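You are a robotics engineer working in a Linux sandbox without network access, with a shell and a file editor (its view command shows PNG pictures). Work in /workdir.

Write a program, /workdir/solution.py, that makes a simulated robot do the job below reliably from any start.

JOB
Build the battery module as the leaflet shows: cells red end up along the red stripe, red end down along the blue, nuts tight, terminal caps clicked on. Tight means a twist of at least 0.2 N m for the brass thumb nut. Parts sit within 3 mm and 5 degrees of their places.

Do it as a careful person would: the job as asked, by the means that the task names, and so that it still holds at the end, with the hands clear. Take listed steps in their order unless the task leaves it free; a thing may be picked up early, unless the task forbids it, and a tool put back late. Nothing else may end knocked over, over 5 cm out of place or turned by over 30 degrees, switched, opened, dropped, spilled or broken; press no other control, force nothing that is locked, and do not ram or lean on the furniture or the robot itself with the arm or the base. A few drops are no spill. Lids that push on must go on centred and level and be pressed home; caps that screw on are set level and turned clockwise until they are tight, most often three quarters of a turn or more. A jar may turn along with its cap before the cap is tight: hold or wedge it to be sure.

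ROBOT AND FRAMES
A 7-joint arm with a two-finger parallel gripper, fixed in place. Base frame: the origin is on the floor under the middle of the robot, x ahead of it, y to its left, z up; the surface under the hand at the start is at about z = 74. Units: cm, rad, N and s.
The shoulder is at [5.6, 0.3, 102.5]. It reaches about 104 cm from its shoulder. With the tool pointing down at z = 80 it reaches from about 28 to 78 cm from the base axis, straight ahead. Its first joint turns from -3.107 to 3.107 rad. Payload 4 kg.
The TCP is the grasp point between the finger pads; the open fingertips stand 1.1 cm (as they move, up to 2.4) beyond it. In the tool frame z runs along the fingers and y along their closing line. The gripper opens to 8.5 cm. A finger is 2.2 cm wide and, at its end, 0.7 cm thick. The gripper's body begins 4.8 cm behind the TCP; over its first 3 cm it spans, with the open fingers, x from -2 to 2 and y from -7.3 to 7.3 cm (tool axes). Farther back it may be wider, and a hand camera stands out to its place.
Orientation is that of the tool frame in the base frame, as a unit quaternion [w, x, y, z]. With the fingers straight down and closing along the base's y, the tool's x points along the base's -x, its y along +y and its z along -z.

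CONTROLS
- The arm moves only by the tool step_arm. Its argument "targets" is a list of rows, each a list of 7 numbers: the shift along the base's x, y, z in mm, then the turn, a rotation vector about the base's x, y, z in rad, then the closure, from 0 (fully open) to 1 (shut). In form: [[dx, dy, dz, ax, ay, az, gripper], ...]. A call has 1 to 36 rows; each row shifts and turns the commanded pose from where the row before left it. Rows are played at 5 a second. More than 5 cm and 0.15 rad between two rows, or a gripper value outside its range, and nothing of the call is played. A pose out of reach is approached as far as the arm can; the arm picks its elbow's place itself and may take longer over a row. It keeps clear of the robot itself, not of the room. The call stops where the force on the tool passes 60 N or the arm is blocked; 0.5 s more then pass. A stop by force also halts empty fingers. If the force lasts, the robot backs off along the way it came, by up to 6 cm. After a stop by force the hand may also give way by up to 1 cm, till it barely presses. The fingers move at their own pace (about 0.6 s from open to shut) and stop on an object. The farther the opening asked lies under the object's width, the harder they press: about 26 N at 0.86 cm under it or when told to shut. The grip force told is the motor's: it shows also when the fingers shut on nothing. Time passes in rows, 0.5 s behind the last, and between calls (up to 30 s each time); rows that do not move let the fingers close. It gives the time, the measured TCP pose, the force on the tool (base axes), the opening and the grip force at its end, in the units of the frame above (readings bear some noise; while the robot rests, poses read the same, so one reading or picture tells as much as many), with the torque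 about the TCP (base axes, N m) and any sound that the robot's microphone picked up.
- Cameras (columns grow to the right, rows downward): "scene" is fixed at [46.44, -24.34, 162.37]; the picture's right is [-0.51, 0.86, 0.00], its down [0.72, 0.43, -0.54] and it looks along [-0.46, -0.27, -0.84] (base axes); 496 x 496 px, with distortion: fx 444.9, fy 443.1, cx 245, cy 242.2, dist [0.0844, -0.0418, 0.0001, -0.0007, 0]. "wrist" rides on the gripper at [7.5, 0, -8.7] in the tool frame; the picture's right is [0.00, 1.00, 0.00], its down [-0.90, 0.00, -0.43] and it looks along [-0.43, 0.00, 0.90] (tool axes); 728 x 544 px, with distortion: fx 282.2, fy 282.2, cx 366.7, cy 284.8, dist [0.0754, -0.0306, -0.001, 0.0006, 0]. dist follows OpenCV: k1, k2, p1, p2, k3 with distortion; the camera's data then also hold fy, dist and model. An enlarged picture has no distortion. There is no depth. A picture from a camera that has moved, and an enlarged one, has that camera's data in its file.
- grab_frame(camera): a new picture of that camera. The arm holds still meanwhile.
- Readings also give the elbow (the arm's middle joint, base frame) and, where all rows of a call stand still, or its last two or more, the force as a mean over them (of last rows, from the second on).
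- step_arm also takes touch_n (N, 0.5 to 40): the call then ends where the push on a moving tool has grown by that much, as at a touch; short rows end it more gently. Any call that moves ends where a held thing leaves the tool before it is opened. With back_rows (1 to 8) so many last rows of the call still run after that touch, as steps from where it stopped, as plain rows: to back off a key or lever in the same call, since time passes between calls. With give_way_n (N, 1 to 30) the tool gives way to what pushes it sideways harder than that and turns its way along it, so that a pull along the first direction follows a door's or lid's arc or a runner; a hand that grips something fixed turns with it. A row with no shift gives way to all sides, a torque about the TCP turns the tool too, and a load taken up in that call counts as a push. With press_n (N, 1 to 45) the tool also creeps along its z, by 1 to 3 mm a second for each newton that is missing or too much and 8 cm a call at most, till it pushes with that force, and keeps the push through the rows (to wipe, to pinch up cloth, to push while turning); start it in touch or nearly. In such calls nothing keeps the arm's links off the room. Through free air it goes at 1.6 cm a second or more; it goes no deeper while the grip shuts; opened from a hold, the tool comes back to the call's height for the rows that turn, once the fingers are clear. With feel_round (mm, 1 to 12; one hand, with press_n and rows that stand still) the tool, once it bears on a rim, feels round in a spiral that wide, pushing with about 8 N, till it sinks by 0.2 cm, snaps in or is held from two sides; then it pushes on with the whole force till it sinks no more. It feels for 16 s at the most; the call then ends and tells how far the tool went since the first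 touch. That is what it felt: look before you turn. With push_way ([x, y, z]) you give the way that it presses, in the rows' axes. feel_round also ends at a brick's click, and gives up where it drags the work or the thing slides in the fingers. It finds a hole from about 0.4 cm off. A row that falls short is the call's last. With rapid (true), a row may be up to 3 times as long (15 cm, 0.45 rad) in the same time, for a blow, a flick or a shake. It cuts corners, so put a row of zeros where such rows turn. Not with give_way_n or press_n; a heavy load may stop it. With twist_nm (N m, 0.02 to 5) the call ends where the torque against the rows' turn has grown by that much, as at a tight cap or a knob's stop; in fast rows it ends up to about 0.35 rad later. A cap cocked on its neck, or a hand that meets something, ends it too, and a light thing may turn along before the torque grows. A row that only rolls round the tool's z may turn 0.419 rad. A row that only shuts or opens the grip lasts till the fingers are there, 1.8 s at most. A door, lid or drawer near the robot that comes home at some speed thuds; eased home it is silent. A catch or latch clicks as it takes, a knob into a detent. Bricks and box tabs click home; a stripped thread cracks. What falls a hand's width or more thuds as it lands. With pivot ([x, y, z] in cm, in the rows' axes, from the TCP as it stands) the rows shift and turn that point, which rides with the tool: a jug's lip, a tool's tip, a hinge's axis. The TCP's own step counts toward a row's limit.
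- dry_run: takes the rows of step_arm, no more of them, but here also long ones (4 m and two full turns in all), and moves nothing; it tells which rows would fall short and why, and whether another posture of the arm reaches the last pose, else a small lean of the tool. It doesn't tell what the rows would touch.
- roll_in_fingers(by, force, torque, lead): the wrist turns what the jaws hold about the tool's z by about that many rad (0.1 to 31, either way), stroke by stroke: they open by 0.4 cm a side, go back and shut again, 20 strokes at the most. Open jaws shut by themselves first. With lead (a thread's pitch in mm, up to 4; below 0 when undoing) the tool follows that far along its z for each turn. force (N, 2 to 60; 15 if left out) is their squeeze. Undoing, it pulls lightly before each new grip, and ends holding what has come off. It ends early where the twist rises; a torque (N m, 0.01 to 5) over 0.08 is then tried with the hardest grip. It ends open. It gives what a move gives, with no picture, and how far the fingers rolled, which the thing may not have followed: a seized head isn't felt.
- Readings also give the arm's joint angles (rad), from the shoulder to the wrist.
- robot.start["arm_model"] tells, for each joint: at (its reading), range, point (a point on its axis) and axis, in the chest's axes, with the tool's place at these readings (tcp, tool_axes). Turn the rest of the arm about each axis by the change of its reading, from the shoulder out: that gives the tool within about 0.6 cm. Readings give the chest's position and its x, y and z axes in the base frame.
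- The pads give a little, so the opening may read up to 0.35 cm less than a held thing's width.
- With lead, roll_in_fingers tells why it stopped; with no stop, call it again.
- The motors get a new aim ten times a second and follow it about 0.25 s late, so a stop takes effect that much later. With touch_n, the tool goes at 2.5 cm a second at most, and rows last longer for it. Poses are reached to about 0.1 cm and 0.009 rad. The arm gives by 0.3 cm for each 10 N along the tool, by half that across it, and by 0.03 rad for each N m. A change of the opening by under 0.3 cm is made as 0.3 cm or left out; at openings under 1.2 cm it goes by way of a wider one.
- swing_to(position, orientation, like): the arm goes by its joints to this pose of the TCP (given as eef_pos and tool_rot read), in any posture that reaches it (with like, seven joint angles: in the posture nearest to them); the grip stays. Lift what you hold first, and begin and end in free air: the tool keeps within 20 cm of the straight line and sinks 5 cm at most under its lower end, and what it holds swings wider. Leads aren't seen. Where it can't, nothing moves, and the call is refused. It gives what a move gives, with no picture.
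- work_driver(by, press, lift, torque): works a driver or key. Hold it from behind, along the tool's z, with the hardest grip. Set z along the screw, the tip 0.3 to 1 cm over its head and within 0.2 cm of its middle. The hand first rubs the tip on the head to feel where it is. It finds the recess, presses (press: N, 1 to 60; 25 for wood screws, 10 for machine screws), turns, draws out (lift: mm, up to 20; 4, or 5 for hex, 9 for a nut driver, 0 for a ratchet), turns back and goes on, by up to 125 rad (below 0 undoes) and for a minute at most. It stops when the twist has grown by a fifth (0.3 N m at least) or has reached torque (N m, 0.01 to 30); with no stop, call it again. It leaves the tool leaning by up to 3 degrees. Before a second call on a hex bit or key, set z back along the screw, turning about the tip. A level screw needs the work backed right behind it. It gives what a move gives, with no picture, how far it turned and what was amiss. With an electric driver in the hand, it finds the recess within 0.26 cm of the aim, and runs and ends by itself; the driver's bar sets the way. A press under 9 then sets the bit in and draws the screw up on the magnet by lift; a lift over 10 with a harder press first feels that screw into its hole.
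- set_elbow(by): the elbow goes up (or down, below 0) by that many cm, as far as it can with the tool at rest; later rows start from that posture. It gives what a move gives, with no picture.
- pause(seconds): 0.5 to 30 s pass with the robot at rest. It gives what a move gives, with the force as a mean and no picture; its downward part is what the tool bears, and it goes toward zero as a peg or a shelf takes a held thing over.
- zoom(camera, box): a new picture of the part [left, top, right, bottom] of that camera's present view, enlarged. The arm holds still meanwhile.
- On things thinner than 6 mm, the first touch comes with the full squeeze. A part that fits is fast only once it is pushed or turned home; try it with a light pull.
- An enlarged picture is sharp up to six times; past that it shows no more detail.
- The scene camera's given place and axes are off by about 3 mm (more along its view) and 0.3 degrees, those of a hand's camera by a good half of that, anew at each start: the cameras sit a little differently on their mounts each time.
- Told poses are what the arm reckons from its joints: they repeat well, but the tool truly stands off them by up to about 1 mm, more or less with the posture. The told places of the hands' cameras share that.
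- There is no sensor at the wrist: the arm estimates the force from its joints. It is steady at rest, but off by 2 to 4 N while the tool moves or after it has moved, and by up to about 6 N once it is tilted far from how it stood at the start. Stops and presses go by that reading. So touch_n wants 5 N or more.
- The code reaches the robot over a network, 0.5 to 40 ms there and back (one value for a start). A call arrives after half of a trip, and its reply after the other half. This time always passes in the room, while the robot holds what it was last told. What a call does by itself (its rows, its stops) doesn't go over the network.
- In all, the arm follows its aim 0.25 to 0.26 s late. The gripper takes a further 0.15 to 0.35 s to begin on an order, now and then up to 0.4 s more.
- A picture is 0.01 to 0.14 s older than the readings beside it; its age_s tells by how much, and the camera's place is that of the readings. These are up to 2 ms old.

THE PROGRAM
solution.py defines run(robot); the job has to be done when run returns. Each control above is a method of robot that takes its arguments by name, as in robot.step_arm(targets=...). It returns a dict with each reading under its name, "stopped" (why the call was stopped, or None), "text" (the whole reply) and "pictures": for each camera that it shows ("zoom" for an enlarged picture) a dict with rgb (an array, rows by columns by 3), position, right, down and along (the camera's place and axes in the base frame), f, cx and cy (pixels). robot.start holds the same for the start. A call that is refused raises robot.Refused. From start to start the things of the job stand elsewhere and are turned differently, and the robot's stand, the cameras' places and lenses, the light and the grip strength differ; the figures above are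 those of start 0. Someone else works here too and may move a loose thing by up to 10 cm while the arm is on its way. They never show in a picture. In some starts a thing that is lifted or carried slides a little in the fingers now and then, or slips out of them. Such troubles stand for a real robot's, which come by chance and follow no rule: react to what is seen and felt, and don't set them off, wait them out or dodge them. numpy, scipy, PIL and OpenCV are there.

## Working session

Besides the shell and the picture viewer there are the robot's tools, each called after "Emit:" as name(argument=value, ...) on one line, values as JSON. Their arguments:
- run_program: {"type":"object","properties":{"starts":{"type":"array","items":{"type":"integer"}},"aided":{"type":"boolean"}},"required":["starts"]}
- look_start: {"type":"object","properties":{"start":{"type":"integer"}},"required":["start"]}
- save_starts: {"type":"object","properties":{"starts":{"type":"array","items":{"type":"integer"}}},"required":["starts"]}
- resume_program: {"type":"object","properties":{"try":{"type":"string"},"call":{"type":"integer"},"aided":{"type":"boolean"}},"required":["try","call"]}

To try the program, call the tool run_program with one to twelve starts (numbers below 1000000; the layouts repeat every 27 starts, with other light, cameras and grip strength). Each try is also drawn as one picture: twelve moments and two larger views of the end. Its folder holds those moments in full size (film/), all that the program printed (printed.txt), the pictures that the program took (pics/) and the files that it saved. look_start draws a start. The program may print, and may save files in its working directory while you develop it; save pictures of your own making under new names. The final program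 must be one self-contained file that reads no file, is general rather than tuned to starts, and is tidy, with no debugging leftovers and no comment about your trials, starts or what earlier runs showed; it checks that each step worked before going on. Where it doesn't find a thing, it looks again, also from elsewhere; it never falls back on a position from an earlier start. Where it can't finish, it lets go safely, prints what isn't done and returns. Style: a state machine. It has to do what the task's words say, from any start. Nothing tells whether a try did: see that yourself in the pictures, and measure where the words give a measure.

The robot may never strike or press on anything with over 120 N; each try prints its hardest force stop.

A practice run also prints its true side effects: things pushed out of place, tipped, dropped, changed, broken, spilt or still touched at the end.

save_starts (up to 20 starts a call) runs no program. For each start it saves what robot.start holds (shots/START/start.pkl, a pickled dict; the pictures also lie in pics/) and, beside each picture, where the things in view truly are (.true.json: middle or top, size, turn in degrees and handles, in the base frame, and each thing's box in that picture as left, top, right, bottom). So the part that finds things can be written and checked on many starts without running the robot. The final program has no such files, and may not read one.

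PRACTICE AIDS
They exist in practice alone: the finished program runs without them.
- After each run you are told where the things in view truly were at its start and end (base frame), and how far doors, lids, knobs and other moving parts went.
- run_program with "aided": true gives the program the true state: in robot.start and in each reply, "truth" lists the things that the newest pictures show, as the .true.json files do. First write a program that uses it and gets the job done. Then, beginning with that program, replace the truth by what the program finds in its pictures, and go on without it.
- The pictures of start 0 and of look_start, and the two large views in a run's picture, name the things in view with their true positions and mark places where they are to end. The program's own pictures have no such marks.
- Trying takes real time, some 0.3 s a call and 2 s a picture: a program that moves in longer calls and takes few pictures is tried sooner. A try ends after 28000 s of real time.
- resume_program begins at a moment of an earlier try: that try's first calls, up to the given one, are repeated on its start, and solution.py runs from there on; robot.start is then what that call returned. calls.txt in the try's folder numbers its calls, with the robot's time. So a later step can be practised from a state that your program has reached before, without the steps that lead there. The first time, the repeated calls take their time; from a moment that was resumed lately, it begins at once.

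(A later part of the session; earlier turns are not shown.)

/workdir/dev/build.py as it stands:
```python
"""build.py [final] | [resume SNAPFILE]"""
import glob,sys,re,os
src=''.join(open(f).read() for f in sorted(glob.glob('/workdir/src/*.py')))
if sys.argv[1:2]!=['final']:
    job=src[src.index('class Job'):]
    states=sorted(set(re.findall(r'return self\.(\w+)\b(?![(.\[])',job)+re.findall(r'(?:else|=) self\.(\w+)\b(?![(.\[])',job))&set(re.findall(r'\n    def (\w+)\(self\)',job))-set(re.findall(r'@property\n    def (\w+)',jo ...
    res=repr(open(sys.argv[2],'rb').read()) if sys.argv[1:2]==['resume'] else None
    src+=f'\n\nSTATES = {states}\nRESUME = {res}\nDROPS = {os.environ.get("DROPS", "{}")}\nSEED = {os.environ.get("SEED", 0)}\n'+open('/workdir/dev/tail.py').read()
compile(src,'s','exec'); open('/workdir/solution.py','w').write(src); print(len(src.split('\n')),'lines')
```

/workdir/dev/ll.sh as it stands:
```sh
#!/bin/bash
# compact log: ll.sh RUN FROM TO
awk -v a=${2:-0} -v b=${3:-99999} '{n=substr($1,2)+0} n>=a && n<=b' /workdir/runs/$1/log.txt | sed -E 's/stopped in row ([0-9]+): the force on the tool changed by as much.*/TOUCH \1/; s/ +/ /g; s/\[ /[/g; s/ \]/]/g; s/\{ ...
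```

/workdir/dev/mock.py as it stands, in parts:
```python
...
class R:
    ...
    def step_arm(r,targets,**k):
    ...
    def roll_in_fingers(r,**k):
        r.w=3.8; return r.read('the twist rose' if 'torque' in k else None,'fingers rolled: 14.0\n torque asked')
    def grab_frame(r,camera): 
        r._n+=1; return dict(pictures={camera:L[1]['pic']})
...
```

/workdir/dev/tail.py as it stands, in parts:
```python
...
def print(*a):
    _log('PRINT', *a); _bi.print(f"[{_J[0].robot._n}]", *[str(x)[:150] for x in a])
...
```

```bash
cd /workdir && W=260 dev/ll.sh 023_start89 378 441 | grep -v -E "STATE (choose|approach|recover)|update"; grep -h "roll_in" runs/023_start*/log.txt | grep -c torque
```

```text
[378 668s] 1r [-0.022 0.016 -0.01] p [55.3, -4.92, 87.76] F [-1.4, -0.2, -1.5] w 2.48 j37 -0.2 1.0 
[379 670s] 2r [-0.002 0.009 -0.734] T9 p [55.3, -4.87, 86.96] F [-0.6, -0.2, -1.2] w 2.48 j37 -0.2 1.0 
[380 670s] fit 380 nut sup 0.71 sh 0.91 d [-0.011 0.038 -0.063] r [-0. 0.001 -0.] at [55.349 -4.969 84.548]
[380 670s] fit 380 nut sup 0.65 sh 0.91 d [-0.025 0.037 -0.043] r [-0.001 -0. -0.] at [55.341 -4.982 84.528]
[380 670s] fit 380 module sup 0.71 sh 0.35 d [-0.05 -0.005 -0.046] r [0.001 0.002 0.001] at [53.21 -12.286 73.954]
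[381 670s] 1r [-0.061 0.013 -0.104] p [55.22, -4.94, 86.91] F [-0.6, 0.2, -1.2] w 2.48 j37 -0.2 1.0 
[381 672s] STATE screw first nut
[381 672s] left 1.44 in hand [-0.055 0.084 2.412] [-0. -0. -1.]
[382 672s] 11r [0.005 0.026 -1.094] T6 p [55.26, -4.85, 86.22] F [0.2, -0.2, 0.2] w 2.48 j37 -0.2 1.0 TOUCH 8
[383 674s] roll_in_fingers {'by': 27.0, 'force': 15, 'lead': 1.0} p [55.19, -4.85, 85.99] F [-0.6, -0.6, 0.4] w 3.8 j37 1.0 -3.0 {'fingers rolled': 17.279, 'strokes': 6} 
[384 738s] roll_in_fingers {'by': 9.721, 'force': 15, 'lead': 1.0} p [55.22, -4.88, 85.9] F [-1.0, 0.0, -1.9] w 3.8 j37 0.2 -0.6 {'fingers rolled': 9.721, 'strokes': 5} 
[384 793s] STATE release first nut
[384 793s] left 0.43 in hand [-0.055 0.084 2.412] [-0. -0. -1.]
[385 793s] 2r [0. 0. 0.] p [55.22, -4.87, 85.9] F [-0.9, 0.1, -1.9] w 3.8 j37 0.2 -0.6 
[385 794s] STATE verify first nut
[386 794s] 2r [0. 0. 3.387] p [55.19, -4.83, 89.28] F [0.0, -0.3, -2.4] w 3.8 j37 0.2 -0.6 
[387 795s] 2r [0. 0. 0.] p [55.18, -4.84, 89.24] F [0.0, -0.2, -2.3] w 3.8 j37 0.2 -0.6 
[388 796s] set_elbow {'by': 30} p [55.18, -4.84, 89.25] F [0.0, -0.3, -2.3] w 3.8 j37 0.2 -0.6 
[389 797s] 2r [0. 0. 0.] p [55.18, -4.84, 89.26] F [0.0, -0.3, -2.3] w 8.53 j37 0.2 -0.6 
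[390 798s] fit 390 module sup 0.75 sh 1.00 d [-0.005 0.002 -0.007] r [0.001 0. -0.] at [53.252 -12.259 73.993]
[390 798s] fit 390 nut sup 0.89 sh 1.00 d [0.01 -0.022 0.224] r [0.002 0.004 -0.] at [55.315 -4.969 83.32]
[391 798s] 16r [-26.005 -35.654 -4.45] p [29.19, -40.5, 84.79] F [0.3, -0.3, -0.6] w 8.53 j37 0.2 0.4 
[392 804s] STATE take second nut
[392 804s] plan nut mounts cost 1.45 w 2.6 open 4.0 z [0. 0. -1.] way [0. 0. 1.] c [0. 0. 0.9]
[393 804s] 4r [-0.046 -0.084 -3.656] p [29.14, -40.56, 81.22] F [-0.8, -0.1, 0.2] w 4.03 j37 0.2 0.4 
[394 806s] 10r [-0.002 -0.011 -4.54] T9 p [29.12, -40.62, 76.66] F [-0.8, -1.0, -0.2] w 4.03 j37 0.2 0.5 
[395 809s] fit 395 nut sup 0.88 sh 1.00 d [0.023 0.019 0.] r [0. 0. -0.] at [29.16 -40.563 74.]
[396 809s] 1r [0.023 0.019 0.] p [29.13, -40.63, 76.71] F [-0.9, -1.0, -0.1] w 4.03 j37 0.2 0.5 
[397 810s] 1r [0.015 0.034 -0.035] p [29.23, -40.51, 76.61] F [-0.9, -1.1, -0.4] w 4.03 j37 0.2 0.5 
[398 810s] 2r [0. 0. 0.] p [29.13, -40.52, 76.6] F [-1.0, -0.9, -0.5] w 2.6 j37 0.2 0.5 
[399 812s] 3r [0. 0. 3.5] p [29.18, -40.5, 80.18] F [-0.4, -0.2, -1.6] w 2.6 j37 0.2 0.4 
[399 813s] STATE bring second nut
[400 813s] 13r [22.023 20.989 7.647] p [51.21, -19.61, 87.81] F [-1.5, 0.3, -0.8] w 2.6 j37 0.4 -0.9 
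[401 816s] fit 401 nut sup 0.82 sh 1.00 d [0.006 -0.016 -0.025] r [-0. -0. -0.] at [51.218 -19.653 85.235]
[401 816s] fit 401 nut sup 0.83 sh 1.00 d [0.055 -0.015 -0.089] r [-0. 0.001 -0.] at [51.217 -19.703 85.298]
[401 816s] STATE align second nut
[402 816s] 1r [-0.016 0.047 0.005] p [51.2, -19.49, 87.77] F [-1.7, 0.5, -0.9] w 2.6 j37 0.4 -0.9 
[403 817s] 2r [-0.003 -0.016 -0.665] T9 p [51.19, -19.5, 87.14] F [-1.7, -0.8, -0.8] w 2.6 j37 0.4 -0.9 
[404 818s] fit 404 nut sup 0.68 sh 1.00 d [0.024 -0.015 -0.083] r [0. -0.001 -0.] at [51.22 -19.58 84.648]
[404 818s] fit 404 nut sup 0.71 sh 1.00 d [0.055 -0.015 -0.124] r [0.001 0.004 0.] at [51.221 -19.615 84.689]
[404 818s] fit 404 module sup 0.76 sh 0.46 d [-0.038 0.023 -0.006] r [-0.001 0.001 0.] at [53.219 -12.238 73.994]
[405 818s] 1r [-0.036 0.059 -0.08] p [51.19, -19.5, 87.12] F [-1.7, -0.9, -0.8] w 2.6 j37 0.4 -0.9 
[406 819s] 1r [-0.016 0.018 -0.038] p [51.08, -19.44, 87.01] F [-1.6, -0.6, -1.3] w 2.6 j37 0.4 -0.9 
[407 820s] 1r [0.039 -0.012 0.017] p [51.21, -19.45, 87.04] F [-1.6, -0.2, -1.4] w 2.6 j37 0.4 -0.9 
[407 820s] STATE screw second nut
[407 820s] left 1.45 in hand [0.08 -0.031 2.492] [0.001 0. -1.]
[408 820s] 11r [-0.027 -0.008 -1.098] T6 p [51.15, -19.5, 86.31] F [-0.9, -0.2, -2.1] w 2.6 j37 0.4 -0.9 TOUCH 9
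[409 823s] roll_in_fingers {'by': 27.0, 'force': 15, 'lead': 1.0} p [51.09, -19.55, 86.19] F [-0.4, -0.4, -1.5] w 3.93 j37 1.0 -3.0 {'fingers rolled': 15.01, 'strokes': 6} 
[410 884s] roll_in_fingers {'by': 11.99, 'force': 15, 'lead': 1.0} p [51.07, -19.51, 86.12] F [-0.2, -1.2, -0.2] w 3.89 j37 0.9 -2.5 {'fingers rolled': 11.99, 'strokes': 5} 
[410 942s] STATE release second nut
[410 942s] left 0.53 in hand [0.08 -0.031 2.492] [0.001 0. -1.]
[411 942s] 2r [0. 0. 0.] p [51.07, -19.51, 86.12] F [-0.2, -1.2, -0.2] w 3.89 j37 0.9 -2.5 
[411 943s] STATE verify second nut
[412 943s] 2r [0. 0. 3.145] p [51.0, -19.5, 89.23] F [-0.6, -0.6, -1.6] w 3.89 j37 0.9 -2.5 
[413 944s] 12r [0. 0. 0.] p [51.07, -19.54, 89.22] F [-0.2, -1.0, -0.9] w 3.89 j37 0.6 -1.4 
[414 947s] set_elbow {'by': 30} p [51.06, -19.52, 89.21] F [0.0, -0.9, -0.4] w 3.89 j37 0.5 -1.5 
[415 948s] 2r [0. 0. 0.] p [51.06, -19.51, 89.22] F [0.0, -0.9, -0.4] w 8.53 j37 0.5 -1.5 
[416 950s] fit 416 module sup 0.79 sh 0.98 d [-0.027 -0.024 0.035] r [-0. 0. -0.001] at [53.23 -12.286 74.035]
[416 950s] fit 416 nut sup 0.85 sh 1.00 d [-0.034 -0.031 0.191] r [0.009 -0.01 -0.] at [51.143 -19.631 83.329]
[416 950s] STATE tighten tightening of the second nut
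[417 950s] 6r [0.15 -0.061 1.571] p [51.18, -19.56, 90.88] F [-1.6, -0.3, -1.7] w 8.53 j37 0.3 -1.0 
[419 952s] 3r [0.015 -0.01 0.] p [51.19, -19.53, 90.85] F [-1.6, -0.4, -1.7] w 3.84 j37 0.3 -1.0 
[420 954s] 7r [0.01 -0.025 -3.26] T9 p [51.14, -19.58, 87.45] F [-1.1, 0.5, -1.3] w 3.84 j37 0.3 -1.0 
[421 956s] fit 421 module sup 0.81 sh 0.62 d [0.011 0.029 0.03] r [-0.001 0. -0.003] at [53.268 -12.232 74.03]
[422 956s] 3r [-0.008 0.053 0.] p [51.2, -19.57, 87.52] F [-0.9, 0.6, -1.5] w 3.84 j37 0.3 -1.0 
[423 957s] 4r [0.001 0.021 -1.729] T9 p [51.19, -19.5, 85.75] F [-0.1, 0.3, -1.8] w 3.84 j37 0.3 -1.0 
[424 959s] roll_in_fingers {'by': 15.0, 'force': 30, 'lead': 1.0, 'torque': 0.32} p [51.13, -19.54, 85.51] F [-2.1, 0.1, -0.3] w 3.89 j37 0.6 -1.7 {'fingers rolled': 13.945, 'strokes': 7} 
[425 1033s] roll_in_fingers {'by': 15.0, 'force': 30, 'lead': 1.0, 'torque': 0.32} p [51.16, -19.57, 85.51] F [-1.2, -1.2, -1.2] w 3.76 j37 1.0 -3.0 {'fingers rolled': 14.137, 'strokes': 6} 
[426 1107s] roll_in_fingers {'by': 15.0, 'force': 30, 'lead': 1.0, 'torque': 0.32} p [51.16, -19.59, 85.48] F [-0.8, 0.7, -0.5] w 3.8 j37 1.0 -2.9 {'fingers rolled': 9.442, 'strokes': 6} 
[426 1170s] PRINT Setback in tighten: the nut did not come tight
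[427 1170s] 1r [0. 0. 2.312] p [51.19, -19.65, 87.85] F [-1.1, -0.5, -1.5] w 3.8 j37 1.0 -3.0 
[428 1171s] 14r [0. 0. 0.] p [51.21, -19.59, 87.82] F [-1.2, -0.9, -2.2] w 3.8 j37 0.6 -1.5 
[429 1175s] set_elbow {'by': 30} p [51.22, -19.6, 87.82] F [-2.1, -0.5, -2.0] w 3.8 j37 0.5 -1.5 
[430 1176s] 2r [0. 0. 0.] p [51.21, -19.6, 87.83] F [-2.1, -0.5, -2.0] w 8.53 j37 0.5 -1.5 
[431 1177s] STATE tighten tightening of the second nut
[432 1177s] 7r [-0.01 0.019 2.961] p [51.23, -19.6, 90.8] F [-1.4, -0.8, -2.0] w 8.53 j37 0.3 -1.0 
[434 1180s] 3r [-0.01 0.01 0.] p [51.23, -19.59, 90.81] F [-1.3, -0.7, -2.2] w 3.76 j37 0.3 -1.0 
[435 1182s] 7r [-0.01 0.005 -3.22] T9 p [51.19, -19.62, 87.55] F [-1.4, -1.6, -0.7] w 3.76 j37 0.3 -1.0 
[436 1184s] fit 436 module sup 0.81 sh 0.62 d [-0.045 -0.036 0.004] r [0. -0. -0.002] at [53.212 -12.297 74.004]
[437 1184s] 3r [-0.06 -0.035 0.] p [51.1, -19.63, 87.57] F [-1.1, -1.1, -0.6] w 3.76 j37 0.3 -1.0 
[438 1185s] 4r [0.025 0.007 -1.793] T9 p [51.17, -19.63, 85.73] F [-0.8, -0.2, -0.5] w 3.76 j37 0.3 -1.0 
[439 1186s] roll_in_fingers {'by': 15.0, 'force': 30, 'lead': 1.0, 'torque': 0.32} p [51.08, -19.55, 85.84] F [-0.9, 0.7, -1.8] w 3.93 j37 1.0 -3.0 {'fingers rolled': 8.744, 'strokes': 9} 
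[440 1252s] roll_in_fingers {'by': 15.0, 'force': 30, 'lead': 1.0, 'torque': 0.32} p [51.05, -19.52, 86.08] F [-0.7, 0.4, -0.3] w 3.8 j37 0.5 -1.2 {'fingers rolled': 7.383, 'strokes': 5} 
[441 1313s] roll_in_fingers {'by': 15.0, 'force': 30, 'lead': 1.0, 'torque': 0.32} p [51.05, -19.52, 86.36] F [-0.7, 0.2, -1.0] w 3.93 j37 1.0 -3.0 {'fingers rolled': 14.661, 'strokes': 6} 
[441 1385s] PRINT Setback in tighten: the nut did not come tight
39
```

```bash
cd /workdir && for r in 81 82 83 84 86 87 88 92 93; do echo == $r; grep "roll_in" runs/023_start$r/log.txt | sed -E "s/roll_in_fingers//; s/'//g; s/lead: 1.0//; s/the twist at the wrist rose to the torque asked for/TIGHT/; s/ +/ /g; s/fingers rolled/r/; s/p \[[-0-9.]+, [-0-9.]+, /z [/" | cut -c1-170; done
```

```text
== 81
[365 647s] {by: 27.0, force: 15, } z [86.16] F [1.0, -0.5, 1.4] w 3.84 j37 0.8 -2.8 {r: 14.486, strokes: 6} 
[366 708s] {by: 12.514, force: 15, } z [85.96] F [-0.2, -0.1, 1.1] w 3.79 j37 0.2 0.1 {r: 12.514, strokes: 6} 
[390 814s] {by: 27.0, force: 15, } z [86.01] F [0.8, -0.8, 1.1] w 3.89 j37 0.7 -2.7 {r: 16.755, strokes: 6} 
[391 878s] {by: 10.245000000000001, force: 15, } z [85.76] F [0.3, -0.4, 0.8] w 3.89 j37 0.3 -0.6 {r: 10.245, strokes: 5} 
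[405 951s] {by: 15.0, force: 30, , torque: 0.32} z [85.51] F [-0.6, 0.5, -0.1] w 3.89 j37 0.6 -2.1 TIGHT {r: 13.317, strokes: 6} 
[418 1028s] {by: 15.0, force: 30, , torque: 0.32} z [85.76] F [-0.4, 1.1, 0.4] w 3.79 j37 0.2 0.0 TIGHT {r: 8.151, strokes: 6} 
== 82
[434 760s] {by: 27.0, force: 15, } z [86.0] F [-2.3, 1.0, 0.0] w 3.81 j37 0.8 -2.9 {r: 14.835, strokes: 6} 
[435 821s] {by: 12.165, force: 15, } z [85.81] F [-0.6, 1.1, 1.0] w 3.81 j37 0.7 -2.5 {r: 12.165, strokes: 5} 
[474 945s] {by: 27.0, force: 15, } z [86.02] F [-2.4, 2.1, 0.6] w 3.92 j37 0.8 -3.0 {r: 17.279, strokes: 6} 
[475 1009s] {by: 9.721, force: 15, } z [85.77] F [-2.6, -0.2, 0.3] w 3.89 j37 0.1 -0.5 {r: 9.721, strokes: 5} 
[489 1082s] {by: 15.0, force: 30, , torque: 0.32} z [85.46] F [-3.1, -1.4, -0.4] w 3.81 j37 0.5 -1.8 TIGHT {r: 13.491, strokes: 6} 
[502 1158s] {by: 15.0, force: 30, , torque: 0.32} z [85.69] F [-1.7, 1.2, -2.3] w 3.81 j37 0.3 -1.4 it turns too hard, or the strokes slip, at about 0.30 N m {r: 6.423, s
== 83
[518 981s] {by: 27.0, force: 15, } z [86.19] F [-0.4, -0.7, 0.6] w 3.89 j37 0.9 -2.9 {r: 14.137, strokes: 6} 
[519 1041s] {by: 12.863, force: 15, } z [86.15] F [0.9, -0.9, -0.8] w 3.89 j37 0.3 -0.4 {r: 12.863, strokes: 6} 
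[541 1137s] {by: 27.0, force: 15, } z [86.07] F [-0.1, 0.7, -1.2] w 3.79 j37 0.5 -2.7 {r: 16.057, strokes: 6} 
[542 1200s] {by: 10.943000000000001, force: 15, } z [85.84] F [0.1, 1.6, -0.5] w 3.79 j37 0.3 -1.2 {r: 10.943, strokes: 5} 
[556 1274s] {by: 15.0, force: 30, , torque: 0.32} z [85.51] F [0.7, -0.6, 0.2] w 3.79 j37 0.1 -0.0 TIGHT {r: 13.107, strokes: 7} 
[569 1359s] {by: 15.0, force: 30, , torque: 0.32} z [85.64] F [-1.3, 1.2, -0.3] w 3.89 j37 0.2 -0.4 TIGHT {r: 9.18, strokes: 5} 
== 84
[359 598s] {by: 27.0, force: 15, } z [86.03] F [-1.2, -0.1, 1.1] w 3.92 j37 0.8 -2.9 {r: 16.93, strokes: 6} 
[360 662s] {by: 10.07, force: 15, } z [85.97] F [-0.9, 1.6, -0.3] w 3.92 j37 0.2 -0.6 {r: 10.071, strokes: 5} 
[382 745s] {by: 27.0, force: 15, } z [86.11] F [-1.9, 0.8, 1.0] w 3.92 j37 0.8 -2.8 {r: 14.486, strokes: 6} 
[383 806s] {by: 12.514, force: 15, } z [85.89] F [-1.4, 0.0, 1.0] w 3.79 j37 0.8 -2.7 {r: 12.514, strokes: 5} 
[395 879s] {by: 15.0, force: 30, , torque: 0.32} z [85.5] F [-1.1, 0.5, 0.1] w 3.77 j37 0.4 -1.2 TIGHT {r: 12.898, strokes: 7} 
[408 970s] {by: 15.0, force: 30, , torque: 0.32} z [85.63] F [-0.6, 0.2, 1.1] w 3.88 j37 0.2 -0.7 it turns too hard, or the strokes slip, at about 0.27 N m {r: 7.453, str
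== 86
[356 618s] {by: 27.0, force: 15, } z [86.0] F [-0.1, -2.4, -0.7] w 3.76 j37 0.8 -3.0 {r: 13.788, strokes: 5} 
[357 679s] {by: 13.212, force: 15, } z [85.74] F [-0.6, -0.6, -0.4] w 3.76 j37 0.3 -0.8 {r: 13.212, strokes: 6} 
[378 772s] {by: 27.0, force: 15, } z [86.19] F [-0.7, -1.1, -1.8] w 3.8 j37 0.5 -2.7 {r: 15.708, strokes: 6} 
[379 835s] {by: 11.292, force: 15, } z [85.96] F [-1.4, -1.4, 0.5] w 3.8 j37 0.3 -1.5 {r: 11.292, strokes: 5} 
[393 908s] {by: 15.0, force: 30, , torque: 0.32} z [85.55] F [-0.6, -1.9, -0.1] w 3.76 j37 -0.1 0.7 TIGHT {r: 13.142, strokes: 7} 
[406 996s] {by: 15.0, force: 30, , torque: 0.32} z [85.88] F [0.0, -0.6, -0.5] w 3.8 j37 0.2 -0.6 {r: 8.988, strokes: 7} 
[407 1076s] {by: 15.0, force: 30, , torque: 0.32} z [85.89] F [-1.4, -0.9, -1.3] w 3.8 j37 0.3 -0.8 TIGHT {r: 0.035, strokes: 2} 
== 87
[469 903s] {by: 27.0, force: 15, } z [86.07] F [0.0, 1.6, -1.8] w 3.81 j37 0.7 -2.8 {r: 16.755, strokes: 6} 
[470 967s] {by: 10.245000000000001, force: 15, } z [85.89] F [2.6, 0.3, -1.5] w 3.81 j37 0.2 -0.6 {r: 10.245, strokes: 5} 
[525 1121s] {by: 27.0, force: 15, } z [86.06] F [0.8, 0.6, -0.7] w 3.89 j37 0.7 -2.8 {r: 14.312, strokes: 6} 
[526 1182s] {by: 12.688, force: 15, } z [85.87] F [1.7, 0.4, -1.9] w 3.92 j37 0.1 0.0 {r: 12.689, strokes: 6} 
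[540 1265s] {by: 15.0, force: 30, , torque: 0.32} z [85.54] F [0.7, 0.1, -0.3] w 3.89 j37 0.3 -1.0 TIGHT {r: 13.282, strokes: 7} 
[553 1354s] {by: 15.0, force: 30, , torque: 0.32} z [85.6] F [1.3, 0.0, -0.9] w 3.89 j37 -0.1 1.1 TIGHT {r: 8.221, strokes: 7} 
== 88
[418 818s] {by: 27.0, force: 15, } z [86.06] F [-0.7, 0.1, 1.6] w 3.88 j37 0.8 -2.9 {r: 13.963, strokes: 5} 
[419 878s] {by: 13.037, force: 15, } z [85.9] F [-1.6, 1.1, 1.1] w 3.81 j37 0.2 -0.6 {r: 13.038, strokes: 6} 
[440 977s] {by: 27.0, force: 15, } z [86.15] F [-2.3, -0.5, 1.3] w 3.88 j37 0.5 -2.8 {r: 16.057, strokes: 6} 
[441 1041s] {by: 10.943000000000001, force: 15, } z [86.08] F [-0.9, 0.7, 0.3] w 3.88 j37 0.3 -1.3 {r: 10.943, strokes: 5} 
[455 1115s] {by: 15.0, force: 30, , torque: 0.32} z [85.58] F [-0.6, 1.0, 2.4] w 3.88 j37 0.1 -0.3 TIGHT {r: 13.107, strokes: 7} 
[468 1201s] {by: 15.0, force: 30, , torque: 0.32} z [85.8] F [-0.9, -0.3, 0.1] w 3.81 j37 0.1 -0.4 TIGHT {r: 7.906, strokes: 5} 
== 92
[417 794s] {by: 27.0, force: 15, } z [86.14] F [-0.2, -2.1, -2.9] w 3.92 j37 0.6 -2.7 {r: 14.312, strokes: 6} 
[418 856s] {by: 12.688, force: 15, } z [86.07] F [0.0, -1.6, -2.7] w 3.92 j37 0.7 -2.8 {r: 12.689, strokes: 5} 
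[451 966s] {by: 27.0, force: 15, } z [86.04] F [-0.4, -0.8, -3.5] w 3.92 j37 0.6 -2.7 {r: 16.755, strokes: 6} 
[452 1030s] {by: 10.245000000000001, force: 15, } z [85.81] F [-1.3, -1.7, -0.7] w 3.88 j37 0.2 -0.5 {r: 10.245, strokes: 5} 
[466 1103s] {by: 15.0, force: 30, , torque: 0.32} z [85.46] F [0.3, -0.2, -1.0] w 3.92 j37 0.7 -2.5 {r: 14.085, strokes: 6} 
[467 1165s] {by: 15.0, force: 30, , torque: 0.32} z [85.48] F [-1.3, -2.3, -1.6] w 3.79 j37 0.1 0.2 TIGHT {r: 0.035, strokes: 2} 
[480 1204s] {by: 15.0, force: 30, , torque: 0.32} z [85.63] F [0.5, -0.8, 0.1] w 3.88 j37 0.4 -1.1 it turns too hard, or the strokes slip, at about 0.23 N m {r: 6.528, st
[493 1263s] {by: 15.0, force: 30, , torque: 0.32} z [85.8] F [-0.1, -1.6, -0.7] w 3.92 j37 -0.1 -0.2 TIGHT {r: 1.78, strokes: 4} 
== 93
[360 667s] {by: 27.0, force: 15, } z [85.97] F [-3.2, -2.3, -1.5] w 3.81 j37 0.6 -2.7 {r: 17.104, strokes: 6} 
[361 730s] {by: 9.896, force: 15, } z [85.76] F [-0.6, -0.9, -3.0] w 3.81 j37 0.0 -0.4 {r: 9.896, strokes: 5} 
[382 813s] {by: 27.0, force: 15, } z [85.95] F [-2.9, -0.3, 0.2] w 3.81 j37 0.6 -2.8 {r: 14.661, strokes: 6} 
[383 874s] {by: 12.339, force: 15, } z [85.77] F [-2.8, 0.3, 1.1] w 3.81 j37 0.5 -2.5 {r: 12.339, strokes: 5} 
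[397 949s] {by: 15.0, force: 30, , torque: 0.32} z [85.52] F [-2.6, 0.7, -0.7] w 3.81 j37 0.3 -1.3 {r: 14.05, strokes: 7} 
[398 1022s] {by: 15.0, force: 30, , torque: 0.32} z [85.54] F [-1.4, -0.7, -1.4] w 3.81 j37 0.3 -1.5 TIGHT {r: 0.035, strokes: 2} 
[411 1053s] {by: 15.0, force: 30, , torque: 0.32} z [85.66] F [-2.3, -1.1, 0.0] w 3.81 j37 0.4 -1.6 it turns too hard, or the strokes slip, at about 0.27 N m {r: 6.178, s
```

```bash
cd /workdir && sed -n 420,426p runs/023_start89/calls.txt; cat > solution.py <<'EOF'
import numpy as np
def nuts(r):
    return [t for t in r.get('truth', []) if 'nut' in str(t.get('name', ''))]
def run(robot):
    r = robot.grab_frame(camera='scene'); print(nuts(r))
    for i in range(3):
        r = robot.roll_in_fingers(by=15.0, force=30, lead=1.0, torque=0.32)
        print(r['text'])
        r = robot.grab_frame(camera='scene'); print(nuts(r))
EOF
```

```text
420 955.9 s grab_frame
421 957.3 s step_arm
422 958.6 s step_arm
423 1033.0 s roll_in_fingers
424 1107.2 s roll_in_fingers
425 1170.4 s roll_in_fingers
426 1171.3 s step_arm
```

Emit:
resume_program(try="023_start89", call=422, aided=true)

```text
start 89: the program ran to its end; ended at 1165 s after 7 calls; force stops 0; side effects: none; picture: runs/024_start89/film.png
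truly, at the start (base frame, cm): module base middle [53.2, -12.2, 79.0], turned 74.0 degrees; cooling plate middle [78.1, -37.0, 75.3], turned 42.0 degrees; upper cell frame middle [47.4, -49.9, 75.6], turned 109.0 degrees; clamp plate middle [37.6, -65.4, 75.6], turned -138.0 degrees; round battery cell middle [62.6, -24.7, 77.6], turned -131.0 degrees; round battery cell middle [60.2, -27.4, 77.6], turned -131.0 degrees; round battery cell middle [57.9, -30.1, 77.6], turned -131.0 degrees; round battery cell middle [60.5, -42.8, 77.2], turned 77.0 degrees; round battery cell middle [66.2, -27.8, 77.6], turned -131.0 degrees; round battery cell middle [63.9, -30.6, 77.6], turned -131.0 degrees; round battery cell middle [61.5, -33.3, 77.6], turned -131.0 degrees; round battery cell middle [59.1, -36.0, 77.6], turned -131.0 degrees; nickel bus bar middle [33.9, -36.9, 75.3], turned 134.0 degrees; copper bus bar middle [46.4, -33.8, 75.3], turned 47.0 degrees; red terminal cap middle [22.5, -50.2, 74.8], turned 148.0 degrees; black terminal cap middle [41.3, -48.1, 74.8], turned -116.0 degrees
truly, at the end (base frame, cm): module base middle [53.2, -12.2, 79.0], turned 74.0 degrees; upper cell frame middle [53.2, -12.2, 82.6], turned 74.0 degrees; clamp plate middle [53.2, -12.2, 82.7], turned -106.0 degrees; round battery cell middle [51.1, -13.0, 78.7], turned -106.0 degrees; round battery cell middle [52.5, -8.0, 78.7], turned -69.0 degrees; round battery cell middle [51.8, -10.5, 78.7], turned -106.0 degrees; round battery cell middle [50.4, -15.5, 78.7], turned -106.0 degrees; nickel bus bar middle [55.0, -12.7, 83.3], turned 74.0 degrees; copper bus bar middle [51.5, -11.8, 83.3], turned 74.0 degrees; red terminal cap middle [22.5, -50.2, 74.8], turned 148.0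 degrees; black terminal cap middle [41.3, -48.1, 74.8], turned -116.0 degrees; brass thumb nut middle [55.3, -4.9, 83.9], turned 24.0 degrees; brass thumb nut middle [51.1, -19.5, 83.7], turned -82.0 degrees; graded cell holder middle [60.9, -30.3, 75.2], turned -131.0 degrees
[{'name': 'brass thumb nut', 'centre': [55.2, -4.8, 83.9], 'size': [2.6, 2.5, 1.4], 'yaw': 24.0, 'tilt': 0, 'foot_top_z': [83.2, 84.6]}]
time_s: 1029.8
eef_pos: [51.14, -19.54, 85.52]
tool_rot: [0.005, -0.497, 0.868, -0.001]
ft_force: [-1.2, -0.4, -0.4]
mean force: [-1.3, -0.37, -0.53]
moment: [0.03, -0.11, -0.05]
grip_width: 3.89
finger_force: 0.0
joint angles: [-0.089, 0.665, 0.518, 1.648, -0.401, 0.929, -1.344]
elbow: [32.09, -3.0, 135.4]
chest position: [0.0, 0.01, 102.48]
chest axes: [[1.0, 0.0, 0.0], [0.0, 1.0, 0.0], [0.0, 0.0, 1.0]]
fingers rolled: 12.881
strokes: 7
stopped: the twist at the wrist rose to the torque asked for
[{'name': 'brass thumb nut', 'centre': [55.2, -4.8, 83.9], 'size': [2.6, 2.5, 1.4], 'yaw': 24.0, 'tilt': 0, 'foot_top_z': [83.2, 84.6]}]
time_s: 1101.7
eef_pos: [51.05, -19.53, 85.49]
tool_rot: [0.009, 0.417, 0.909, 0.002]
ft_force: [-1.5, -0.4, -0.8]
mean force: [-1.7, -0.17, -0.26]
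moment: [-0.03, -0.23, 0.02]
grip_width: 3.97
finger_force: 0.1
joint angles: [0.175, 0.81, 1.009, 1.672, -0.775, 1.089, -2.934]
elbow: [36.51, 4.49, 131.09]
chest position: [0.0, 0.01, 102.48]
chest axes: [[1.0, 0.0, 0.0], [0.0, 1.0, 0.0], [0.0, 0.0, 1.0]]
fingers rolled: 14.486
strokes: 6
[{'name': 'brass thumb nut', 'centre': [55.3, -4.9, 83.9], 'size': [2.6, 2.5, 1.4], 'yaw': 24.0, 'tilt': 0, 'foot_top_z': [83.2, 84.6]}]
time_s: 1165.4
eef_pos: [51.14, -19.61, 85.53]
tool_rot: [0.006, 0.407, 0.913, 0.003]
ft_force: [-0.8, 0.8, -0.7]
mean force: [-0.85, 0.79, -0.21]
moment: [-0.18, -0.07, -0.04]
grip_width: 3.8
finger_force: 0.0
joint angles: [0.173, 0.813, 1.011, 1.663, -0.773, 1.098, -2.915]
elbow: [36.6, 4.51, 131.0]
chest position: [0.0, 0.01, 102.48]
chest axes: [[1.0, 0.0, 0.0], [0.0, 1.0, 0.0], [0.0, 0.0, 1.0]]
fingers rolled: 9.442
strokes: 6
[{'name': 'brass thumb nut', 'centre': [55.3, -4.9, 83.9], 'size': [2.6, 2.5, 1.4], 'yaw': 24.0, 'tilt': 0, 'foot_top_z': [83.2, 84.6]}]
```

```bash
cd /workdir && cat > solution.py <<'EOF'
import numpy as np, re
def nuts(robot):
    r = robot.grab_frame(camera='wrist')
    return [(t['name'][:5], t['centre'], t['yaw'], t['tilt']) for t in r.get('truth', []) if any(k in t['name'] for k in ('nut', 'clamp', 'base'))]
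def short(r):
    return (r['eef_pos'], r['moment'], r['ft_force'], r['grip_width'], r['finger_force'], np.round(r['joint angles'], 2)[[2, 6]].tolist(), r.get('fingers rolled'), r.get('strokes'), r['stopped'])
def probe(robot, n=8):
    r = robot.step_arm(targets=[[0, 0, 0, 0, 0, 0, 1.0]] * 3); print('shut', short(r))
    for i in range(n):
        r = robot.step_arm(targets=[[0, 0, 0, 0, 0, -0.04, 1.0], [0, 0, 0, 0, 0, 0, 1.0]]); print('  ', r['moment'], r['finger_force'], r['grip_width'], round(r['joint angles'][6], 3))
    r = robot.step_arm(targets=[[0, 0, 0, 0, 0, 0, 0.55]] * 3); print('open', short(r))
    r = robot.step_arm(targets=[[0, 0, 0, 0, 0, 0.04, 0.55]] * n)
def run(robot):
    print(nuts(robot))
    r = robot.roll_in_fingers(by=15.0, force=30, lead=1.0, torque=0.32); print(short(r)); print(nuts(robot))
    probe(robot); print(nuts(robot))
    for i in range(2):
        r = robot.roll_in_fingers(by=3.0, force=30, lead=1.0, torque=0.32); print(short(r)); print(nuts(robot))
EOF
```

```text
(no output)
```

Emit:
resume_program(try="023_start89", call=422, aided=true)

```text
start 89: the program ran to its end; ended at 1101 s after 19 calls; force stops 0; side effects: none; picture: runs/025_start89/film.png
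truly, at the start (base frame, cm): module base middle [53.2, -12.2, 79.0], turned 74.0 degrees; cooling plate middle [78.1, -37.0, 75.3], turned 42.0 degrees; upper cell frame middle [47.4, -49.9, 75.6], turned 109.0 degrees; clamp plate middle [37.6, -65.4, 75.6], turned -138.0 degrees; round battery cell middle [62.6, -24.7, 77.6], turned -131.0 degrees; round battery cell middle [60.2, -27.4, 77.6], turned -131.0 degrees; round battery cell middle [57.9, -30.1, 77.6], turned -131.0 degrees; round battery cell middle [60.5, -42.8, 77.2], turned 77.0 degrees; round battery cell middle [66.2, -27.8, 77.6], turned -131.0 degrees; round battery cell middle [63.9, -30.6, 77.6], turned -131.0 degrees; round battery cell middle [61.5, -33.3, 77.6], turned -131.0 degrees; round battery cell middle [59.1, -36.0, 77.6], turned -131.0 degrees; nickel bus bar middle [33.9, -36.9, 75.3], turned 134.0 degrees; copper bus bar middle [46.4, -33.8, 75.3], turned 47.0 degrees; red terminal cap middle [22.5, -50.2, 74.8], turned 148.0 degrees; black terminal cap middle [41.3, -48.1, 74.8], turned -116.0 degrees
truly, at the end (base frame, cm): module base middle [53.2, -12.2, 79.0], turned 74.0 degrees; upper cell frame middle [53.2, -12.2, 82.6], turned 74.0 degrees; clamp plate middle [53.2, -12.2, 82.7], turned -106.0 degrees; round battery cell middle [51.1, -12.9, 78.7], turned -106.0 degrees; round battery cell middle [52.5, -8.0, 78.7], turned -69.0 degrees; round battery cell middle [51.8, -10.4, 78.7], turned -106.0 degrees; round battery cell middle [50.4, -15.5, 78.7], turned -106.0 degrees; nickel bus bar middle [55.0, -12.7, 83.3], turned 74.0 degrees; copper bus bar middle [51.5, -11.8, 83.3], turned 74.0 degrees; red terminal cap middle [22.5, -50.2, 74.8], turned 148.0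 degrees; black terminal cap middle [41.3, -48.1, 74.8], turned -116.0 degrees; brass thumb nut middle [55.2, -4.9, 83.9], turned 24.0 degrees; brass thumb nut middle [51.1, -19.5, 83.7], turned -75.0 degrees; graded cell holder middle [60.9, -30.3, 75.2], turned -131.0 degrees
[('modul', [53.2, -12.2, 79.0], 74.0, 0), ('clamp', [53.2, -12.1, 82.7], -106.0, 0), ('brass', [55.2, -4.8, 83.9], 24.0, 0), ('brass', [51.2, -19.5, 83.9], -43.0, 0)]
([51.14, -19.52, 85.51], [-0.26, -0.1, -0.02], [-0.7, 1.3, -1.5], 3.84, 0.1, [0.5, -1.29], 12.985, 7, 'the twist at the wrist rose to the torque asked for')
[('modul', [53.2, -12.2, 79.0], 74.0, 0), ('clamp', [53.2, -12.2, 82.7], -106.0, 1), ('brass', [55.2, -4.9, 83.9], 24.0, 0), ('brass', [51.2, -19.5, 83.7], -71.0, 0)]
shut ([51.14, -19.52, 85.52], [-0.26, -0.1, 0.01], [-0.8, 1.4, -1.2], 2.56, 20.8, [0.5, -1.29], None, None, None)
   [-0.2, -0.02, 0.22] 21.1 2.56 -1.316
   [-0.02, -0.16, 0.16] 21.0 2.56 -1.349
   [-0.05, -0.15, 0.19] 20.6 2.6 -1.382
   [-0.05, -0.13, 0.17] 20.1 2.6 -1.415
   [-0.1, -0.03, 0.08] 20.7 2.6 -1.45
   [-0.1, -0.01, 0.13] 20.4 2.6 -1.482
   [-0.18, 0.02, 0.13] 21.0 2.56 -1.517
   [-0.15, -0.16, 0.13] 20.9 2.56 -1.555
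open ([51.14, -19.54, 85.52], [-0.11, -0.14, 0.09], [-0.5, -0.2, -1.2], 3.84, 0.1, [0.59, -1.56], None, None, None)
[('modul', [53.2, -12.2, 79.0], 74.0, 0), ('clamp', [53.2, -12.2, 82.7], -106.0, 1), ('brass', [55.2, -4.9, 83.9], 24.0, 0), ('brass', [51.2, -19.5, 83.7], -72.0, 0)]
([51.1, -19.54, 85.51], [-0.17, -0.17, 0.11], [-1.1, 0.5, -1.4], 3.89, 0.2, [0.36, -0.83], 2.059, 5, 'the twist at the wrist rose to the torque asked for')
[('modul', [53.2, -12.2, 79.0], 74.0, 0), ('clamp', [53.2, -12.2, 82.7], -106.0, 1), ('brass', [55.2, -4.9, 83.9], 24.0, 0), ('brass', [51.1, -19.5, 83.7], -74.0, 0)]
([51.03, -19.63, 85.54], [0.11, -0.23, 0.04], [-1.3, -0.9, 0.6], 3.89, 0.0, [0.61, -1.59], 3.002, 3, None)
[('modul', [53.2, -12.2, 79.0], 74.0, 0), ('clamp', [53.2, -12.2, 82.7], -106.0, 1), ('brass', [55.2, -4.9, 83.9], 24.0, 0), ('brass', [51.1, -19.5, 83.7], -75.0, 0)]
```

```bash
cd /workdir && cat > solution.py <<'EOF'
import numpy as np, re
def nut(robot):
    r = robot.grab_frame(camera='wrist'); p = np.array(r['eef_pos'] if 'eef_pos' in r else P[0])
    ts = [t for t in r.get('truth', []) if 'nut' in t['name']]
    t = min(ts, key=lambda t: np.linalg.norm(np.array(t['centre']) - p)) if ts else None
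    return t and (t['centre'][2], t['yaw'])
P = [None]
def short(r):
    P[0] = r['eef_pos']
    return (r['eef_pos'][2], r['moment'][2], r['grip_width'], r['finger_force'], np.round(r['joint angles'], 2)[[2, 6]].tolist(), r.get('fingers rolled'), r.get('strokes'), r['stopped'])
def run(robot):
    r = robot.roll_in_fingers(by=11.3, force=15, lead=1.0); print(short(r), nut(robot))
    n = int(max(0, 1.2 - r['joint angles'][6]) / 0.14)
    r = robot.step_arm(targets=[[0, 0, 0, 0, 0, 0.14, 0.55]] * min(n, 36) + []); print(short(r))
    r = robot.step_arm(targets=[[0, 0, 0, 0, 0, 0, 1.0]] * 3); print('shut', short(r), nut(robot))
    for i in range(26):
        r = robot.step_arm(targets=[[0, 0, 0, 0, 0, -0.045, 1.0]] * 2); print(i, short(r)[1:4], nut(robot))
    r = robot.step_arm(targets=[[0, 0, 0, 0, 0, 0, 0.55]] * 3); print('open', short(r), nut(robot))
EOF
```

```text
(no output)
```

Emit:
resume_program(try="023_start89", call=422, aided=true)

```text
start 89: the program ran to its end; ended at 1043 s after 59 calls; force stops 0; side effects: none; picture: runs/026_start89/film.png
truly, at the start (base frame, cm): module base middle [53.2, -12.2, 79.0], turned 74.0 degrees; cooling plate middle [78.1, -37.0, 75.3], turned 42.0 degrees; upper cell frame middle [47.4, -49.9, 75.6], turned 109.0 degrees; clamp plate middle [37.6, -65.4, 75.6], turned -138.0 degrees; round battery cell middle [62.6, -24.7, 77.6], turned -131.0 degrees; round battery cell middle [60.2, -27.4, 77.6], turned -131.0 degrees; round battery cell middle [57.9, -30.1, 77.6], turned -131.0 degrees; round battery cell middle [60.5, -42.8, 77.2], turned 77.0 degrees; round battery cell middle [66.2, -27.8, 77.6], turned -131.0 degrees; round battery cell middle [63.9, -30.6, 77.6], turned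 -131.0 degrees; round battery cell middle [61.5, -33.3, 77.6], turned -131.0 degrees; round battery cell middle [59.1, -36.0, 77.6], turned -131.0 degrees; nickel bus bar middle [33.9, -36.9, 75.3], turned 134.0 degrees; copper bus bar middle [46.4, -33.8, 75.3], turned 47.0 degrees; red terminal cap middle [22.5, -50.2, 74.8], turned 148.0 degrees; black terminal cap middle [41.3, -48.1, 74.8], turned -116.0 degrees
truly, at the end (base frame, cm): module base middle [53.2, -12.2, 79.0], turned 74.0 degrees; upper cell frame middle [53.2, -12.2, 82.6], turned 74.0 degrees; clamp plate middle [53.2, -12.2, 82.7], turned -106.0 degrees; round battery cell middle [51.1, -13.0, 78.7], turned -106.0 degrees; round battery cell middle [52.5, -8.0, 78.7], turned -68.0 degrees; round battery cell middle [51.8, -10.4, 78.7], turned -106.0 degrees; round battery cell middle [50.4, -15.5, 78.7], turned -105.0 degrees; nickel bus bar middle [55.0, -12.7, 83.3], turned 75.0 degrees; copper bus bar middle [51.5, -11.8, 83.3], turned 74.0 degrees; red terminal cap middle [22.5, -50.2, 74.8], turned 148.0 degrees; black terminal cap middle [41.3, -48.1, 74.8], turned -116.0 degrees; brass thumb nut middle [55.2, -4.9, 83.9], turned 24.0 degrees; brass thumb nut middle [51.2, -19.5, 83.7], turned -71.0 degrees; graded cell holder middle [60.9, -30.3, 75.2], turned -131.0 degrees
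(85.56, -0.02, 3.89, 0.0, [0.86, -2.49], 11.292, 5, None) (83.8, 27.0)
(85.59, 0.06, 3.84, 0.1, [-0.09, 0.53], None, None, None)
shut (85.63, 0.02, 2.6, 20.6, [-0.09, 0.53], None, None, None) (83.9, 24.0)
0 (0.12, 2.6, 21.2) (83.9, 24.0)
1 (0.1, 2.6, 21.1) (83.9, 24.0)
2 (0.0, 2.6, 20.4) (83.9, 24.0)
3 (0.06, 2.6, 20.8) (83.9, 24.0)
4 (0.03, 2.6, 20.8) (83.9, 24.0)
5 (0.11, 2.6, 21.1) (83.9, 24.0)
6 (0.0, 2.6, 21.0) (83.9, 24.0)
7 (0.08, 2.6, 20.7) (83.9, 24.0)
8 (0.08, 2.6, 20.8) (83.9, 24.0)
9 (0.14, 2.6, 21.2) (83.9, 24.0)
10 (0.08, 2.6, 21.0) (83.9, 24.0)
11 (0.04, 2.6, 20.6) (83.9, 24.0)
12 (0.1, 2.6, 21.0) (83.9, 24.0)
13 (0.15, 2.6, 20.7) (83.9, 24.0)
14 (0.13, 2.6, 20.8) (83.7, -49.0)
15 (0.14, 2.6, 20.9) (83.7, -50.0)
16 (0.09, 2.56, 20.8) (83.7, -50.0)
17 (0.07, 2.52, 20.9) (83.7, -50.0)
18 (0.18, 2.48, 20.9) (83.7, -52.0)
19 (0.14, 2.48, 20.8) (83.7, -56.0)
20 (0.24, 2.48, 20.6) (83.7, -61.0)
21 (0.3, 2.48, 21.0) (83.7, -65.0)
22 (0.23, 2.48, 20.8) (83.7, -69.0)
23 (0.24, 2.52, 20.8) (83.7, -71.0)
24 (0.24, 2.56, 20.7) (83.7, -71.0)
25 (0.1, 2.6, 21.0) (83.7, -71.0)
open (85.61, 0.09, 3.8, 0.0, [0.54, -1.39], None, None, None) (83.7, -71.0)
```

```bash
cd /workdir && python dev/build.py >/dev/null; F='STATE (choose|approach|recover)'; W=170 dev/ll.sh 023_start89 224 233 | grep -v -E "$F"; echo; W=170 dev/ll.sh 023_start82 226 246 | grep -v -E "$F"; echo;  W=170 dev/ll.sh 023_start82 383 391 | grep -E "plan|PRINT"; W=170 dev/ll.sh 023_start83 288 392 | grep -E "plan|PRINT|INJ"
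```

```text
[224 401s] update 224 1.0s
[224 401s] fit 224 module sup 0.73 sh 1.00 d [-0.005 -0.008 -0.02] r [0. 0. 0.] at [53.198 -12.258 73.98]
[224 401s] fit 224 cell sup 0.71 sh 0.77 d [0.035 0.003 -0.048] r [0.007 -0.007 -0.] at [56.018 -8.985 75.432]
[225 401s] 16r [-8.589 -41.096 -4.62] p [47.47, -50.02, 84.86] F [0.6, 0.1, -2.5] w 8.53 j37 -0.1 1.2 
[226 407s] update 226 1.1s gone ['bar[33.4 -36.1]'] new ['bar[34. -37.]'] missing {}
[226 407s] STATE take upper frame
[226 407s] plan frame mounts cost 1.51 w 1.7 open 3.1 z [0. 0. -1.] way [0. 0. 1.] c [0. 0. 2.2]
[227 407s] 3r [-0.043 0.065 -2.616] p [47.43, -49.86, 82.17] F [-1.7, -0.5, -1.9] w 3.13 j37 -0.1 1.2 
[228 411s] 9r [-0.036 -0.039 -4.478] T9 p [47.42, -49.9, 77.62] F [-0.3, -0.3, -1.2] w 3.13 j37 -0.1 1.2 
[229 413s] fit 229 frame sup 0.12 sh 0.78 d [-0.561 -0.081 0.387] r [0.003 -0.047 -0.005] at [46.814 -50.016 74.412]
[230 413s] 2r [0. 0. 4.5] p [47.32, -49.88, 82.09] F [-0.4, -0.5, -2.5] w 3.13 j37 -0.1 1.2 
[230 414s] PRINT Setback in take: the part is not between the fingers
[231 414s] 2r [0. 0. 5.635] p [47.33, -49.93, 87.74] F [-0.6, -0.3, -0.9] w 3.13 j37 -0.1 1.2 
[232 416s] 2r [0. 0. 0.] p [47.33, -49.93, 87.74] F [-0.6, -0.3, -0.9] w 8.48 j37 -0.1 1.2 
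[233 418s] update 233 3.1s gone ['frame[47.4 -49.9]'] new ['frame[52.9 -50.7]'] missing {} frame[52.9 -50.7 74.5]?z[-0.01 -0. 1.]m2.34
[233 418s] STATE examine upper frame

[226 414s] 5r [0. 0. 7.2] p [60.85, 21.45, 89.02] F [-2.2, 1.2, -0.4] w 1.84 j37 0.0 -1.0 
[226 416s] STATE bring cell 3 on the red side
[227 416s] 13r [0.398 -27.16 3.188] p [61.28, -5.69, 92.15] F [-0.8, 2.3, 0.2] w 1.84 j37 0.2 -1.3 
[228 419s] fit 228 cell sup 0.89 sh 1.00 d [0.001 0.006 0.015] r [-0.011 0.004 0.] at [61.232 -5.712 84.745]
[228 419s] fit 228 cell sup 0.89 sh 1.00 d [0.014 0.004 -0.002] r [-0.012 0.003 -0.] at [61.231 -5.72 84.762]
[228 419s] update 228 1.1s
[228 419s] STATE align cell 3 on the red side
[229 419s] 1r [-0.207 -0.029 -0.02] p [61.1, -5.78, 92.1] F [0.9, 2.4, 0.0] w 1.84 j37 0.2 -1.3 
[230 421s] 14r [-0.012 0.026 -6.57] T9 p [61.09, -5.75, 85.51] F [-1.0, 2.1, -1.6] w 1.84 j37 0.2 -1.3 
[231 424s] fit 231 cell sup 0.69 sh 1.00 d [-0.013 -0.031 -0.052] r [-0. -0.005 0.] at [61.129 -5.686 78.157]
[231 424s] fit 231 cell sup 0.84 sh 1.00 d [-0.002 -0.037 -0.042] r [0.004 0.058 -0.] at [61.183 -6.06 78.156]
[231 424s] fit 231 module sup 0.77 sh 0.49 d [-0.017 -0.015 0.031] r [-0.001 0.002 -0.001] at [62.983 -4.307 74.031]
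[232 424s] 1r [-0.024 -0.1 -0.01] p [61.1, -5.79, 85.51] F [-1.2, 0.8, -2.1] w 1.84 j37 0.2 -1.2 
[233 425s] fit 233 cell sup 0.80 sh 1.00 d [-0.001 0.025 0.019] r [-0.001 -0.004 0.] at [61.115 -5.653 78.131]
[233 425s] fit 233 cell sup 0.65 sh 1.00 d [0.302 0.008 -0.292] r [0.012 0.045 -0.] at [61.244 -6.231 78.449]
[233 425s] fit 233 module sup 0.76 sh 0.48 d [-0.017 -0.004 0.005] r [-0.001 0.001 -0.001] at [62.983 -4.295 74.005]
[234 425s] 1r [0.194 0.017 0.011] p [61.22, -5.83, 85.5] F [-2.3, 0.4, -1.6] w 1.84 j37 0.2 -1.2 
[234 426s] STATE insert cell 3 on the red side
[235 426s] 15r [0.021 0.015 -2.931] T10 p [61.27, -5.81, 84.93] F [-2.6, -0.5, -0.2] w 1.84 j37 0.2 -1.2 TOUCH 8
[236 428s] 1r [0. 0.018 0.608] p [61.28, -5.79, 85.54] F [-1.2, 0.4, -1.7] w 1.84 j37 0.2 -1.2 
[236 429s] STATE align cell 3 on the red side
[237 429s] 1r [-0.205 -0.014 0.001] p [61.11, -5.84, 85.54] F [0.3, -0.7, -1.1] w 1.84 j37 0.2 -1.2 
[238 429s] 1r [-0.02 0.017 -0.002] T9 p [61.06, -5.78, 85.5] F [0.3, -0.7, -0.6] w 1.84 j37 0.2 -1.2 
[239 430s] fit 239 cell sup 0.83 sh 1.00 d [-0.006 -0.013 0.019] r [-0. -0.018 0.] at [61.05 -5.566 78.103]
[239 430s] fit 239 cell sup 0.81 sh 1.00 d [-0.137 -0.007 0.146] r [-0.007 -0.049 -0.] at [60.986 -5.257 77.982]
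[239 430s] fit 239 module sup 0.78 sh 0.49 d [-0.024 -0.014 0.011] r [-0.001 0.001 -0.001] at [62.977 -4.305 74.011]
[240 430s] 1r [-0.021 0.008 0.026] p [61.07, -5.76, 85.6] F [-0.5, -0.4, -0.7] w 1.84 j37 0.2 -1.2 
[241 431s] fit 241 cell sup 0.68 sh 1.00 d [-0.01 0.007 -0.03] r [-0.003 -0.044 0.] at [61.044 -5.431 78.235]
[241 431s] fit 241 cell sup 0.77 sh 1.00 d [0.015 0.002 -0.032] r [0.002 0.029 0.] at [61.105 -5.872 78.234]
[241 431s] fit 241 module sup 0.76 sh 0.48 d [-0.023 -0.005 0.031] r [-0.001 0.001 -0.001] at [62.977 -4.296 74.031]
[242 431s] 1r [-0.002 -0.04 -0.031] p [61.08, -5.79, 85.57] F [0.1, 0.0, 0.4] w 1.84 j37 0.2 -1.2 
[243 432s] fit 243 cell sup 0.80 sh 1.00 d [-0.007 0.004 0.001] r [0. -0.015 0.] at [61.086 -5.572 78.204]
[243 432s] fit 243 cell sup 0.62 sh 1.00 d [0.356 -0.021 -0.368] r [0.015 0.047 -0.] at [61.237 -6.286 78.578]
[243 432s] fit 243 module sup 0.77 sh 0.48 d [-0.022 -0.016 0.021] r [-0.001 0.002 -0.001] at [62.979 -4.308 74.021]
[244 432s] 1r [-0.005 -0.006 -0.016] p [61.09, -5.81, 85.54] F [-0.3, 1.1, 0.6] w 1.84 j37 0.2 -1.2 
[245 433s] fit 245 cell sup 0.68 sh 1.00 d [-0.007 -0. -0.009] r [-0.004 -0.06 0.] at [61.036 -5.388 78.189]
[245 433s] fit 245 cell sup 0.80 sh 1.00 d [-0.158 0.004 0.152] r [-0.006 -0.046 -0.] at [61.012 -5.316 78.025]
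[245 433s] fit 245 module sup 0.78 sh 0.49 d [-0.006 0.02 0.029] r [-0. 0.001 -0.002] at [62.994 -4.272 74.029]
[246 433s] 1r [-0.004 -0.047 0.171] p [61.06, -5.87, 85.74] F [-1.5, 2.0, -0.1] w 1.84 j37 0.2 -1.3 
[246 434s] PRINT Setback in align: the part could not be lined up

[391 689s] PRINT Setback in take: the fingers closed to 4.29 cm, not on the part
[293 535s] plan bar mounts cost 1.26 w 1.2 open 2.6 z [-0. -0. -1.] way [0. 0. 1.] c [2.6 0. 1.1]
[297 541s] PRINT Setback in take: the part is not between the fingers
[305 567s] plan bar mounts cost 1.36 w 1.2 open 2.6 z [-0. -0. -1.] way [0. 0. 1.] c [2.6 0. 1.1]
[311 576s] INJECT drop bar at [31.98 -60.79 85.19] 2 9
[312 577s] PRINT Setback in bring: injected drop
[320 605s] plan bar mounts cost 1.78 w 1.2 open 2.6 z [-0. -0. -1.] way [0. 0. 1.] c [2.6 0. 1.1]
[339 629s] plan bar mounts cost 1.26 w 1.2 open 2.6 z [-0. 0. -1.] way [0. 0. 1.] c [2.6 0. 1.1]
[368 674s] plan clamp mounts cost 2.41 w 5.4 open 6.8 z [0.06 -0.08 -0.99] way [0. 0. 1.] c [0. 0. 0.45]
[378 685s] PRINT Setback in take: the fingers closed to 4.49 cm, not on the part
[386 708s] plan clamp mounts cost 2.91 w 5.4 open 6.8 z [0.05 -0.07 -1.] way [0. 0. 1.] c [0. 0. 0.45]
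[392 717s] PRINT Setback in take: the fingers closed to 4.44 cm, not on the part
```

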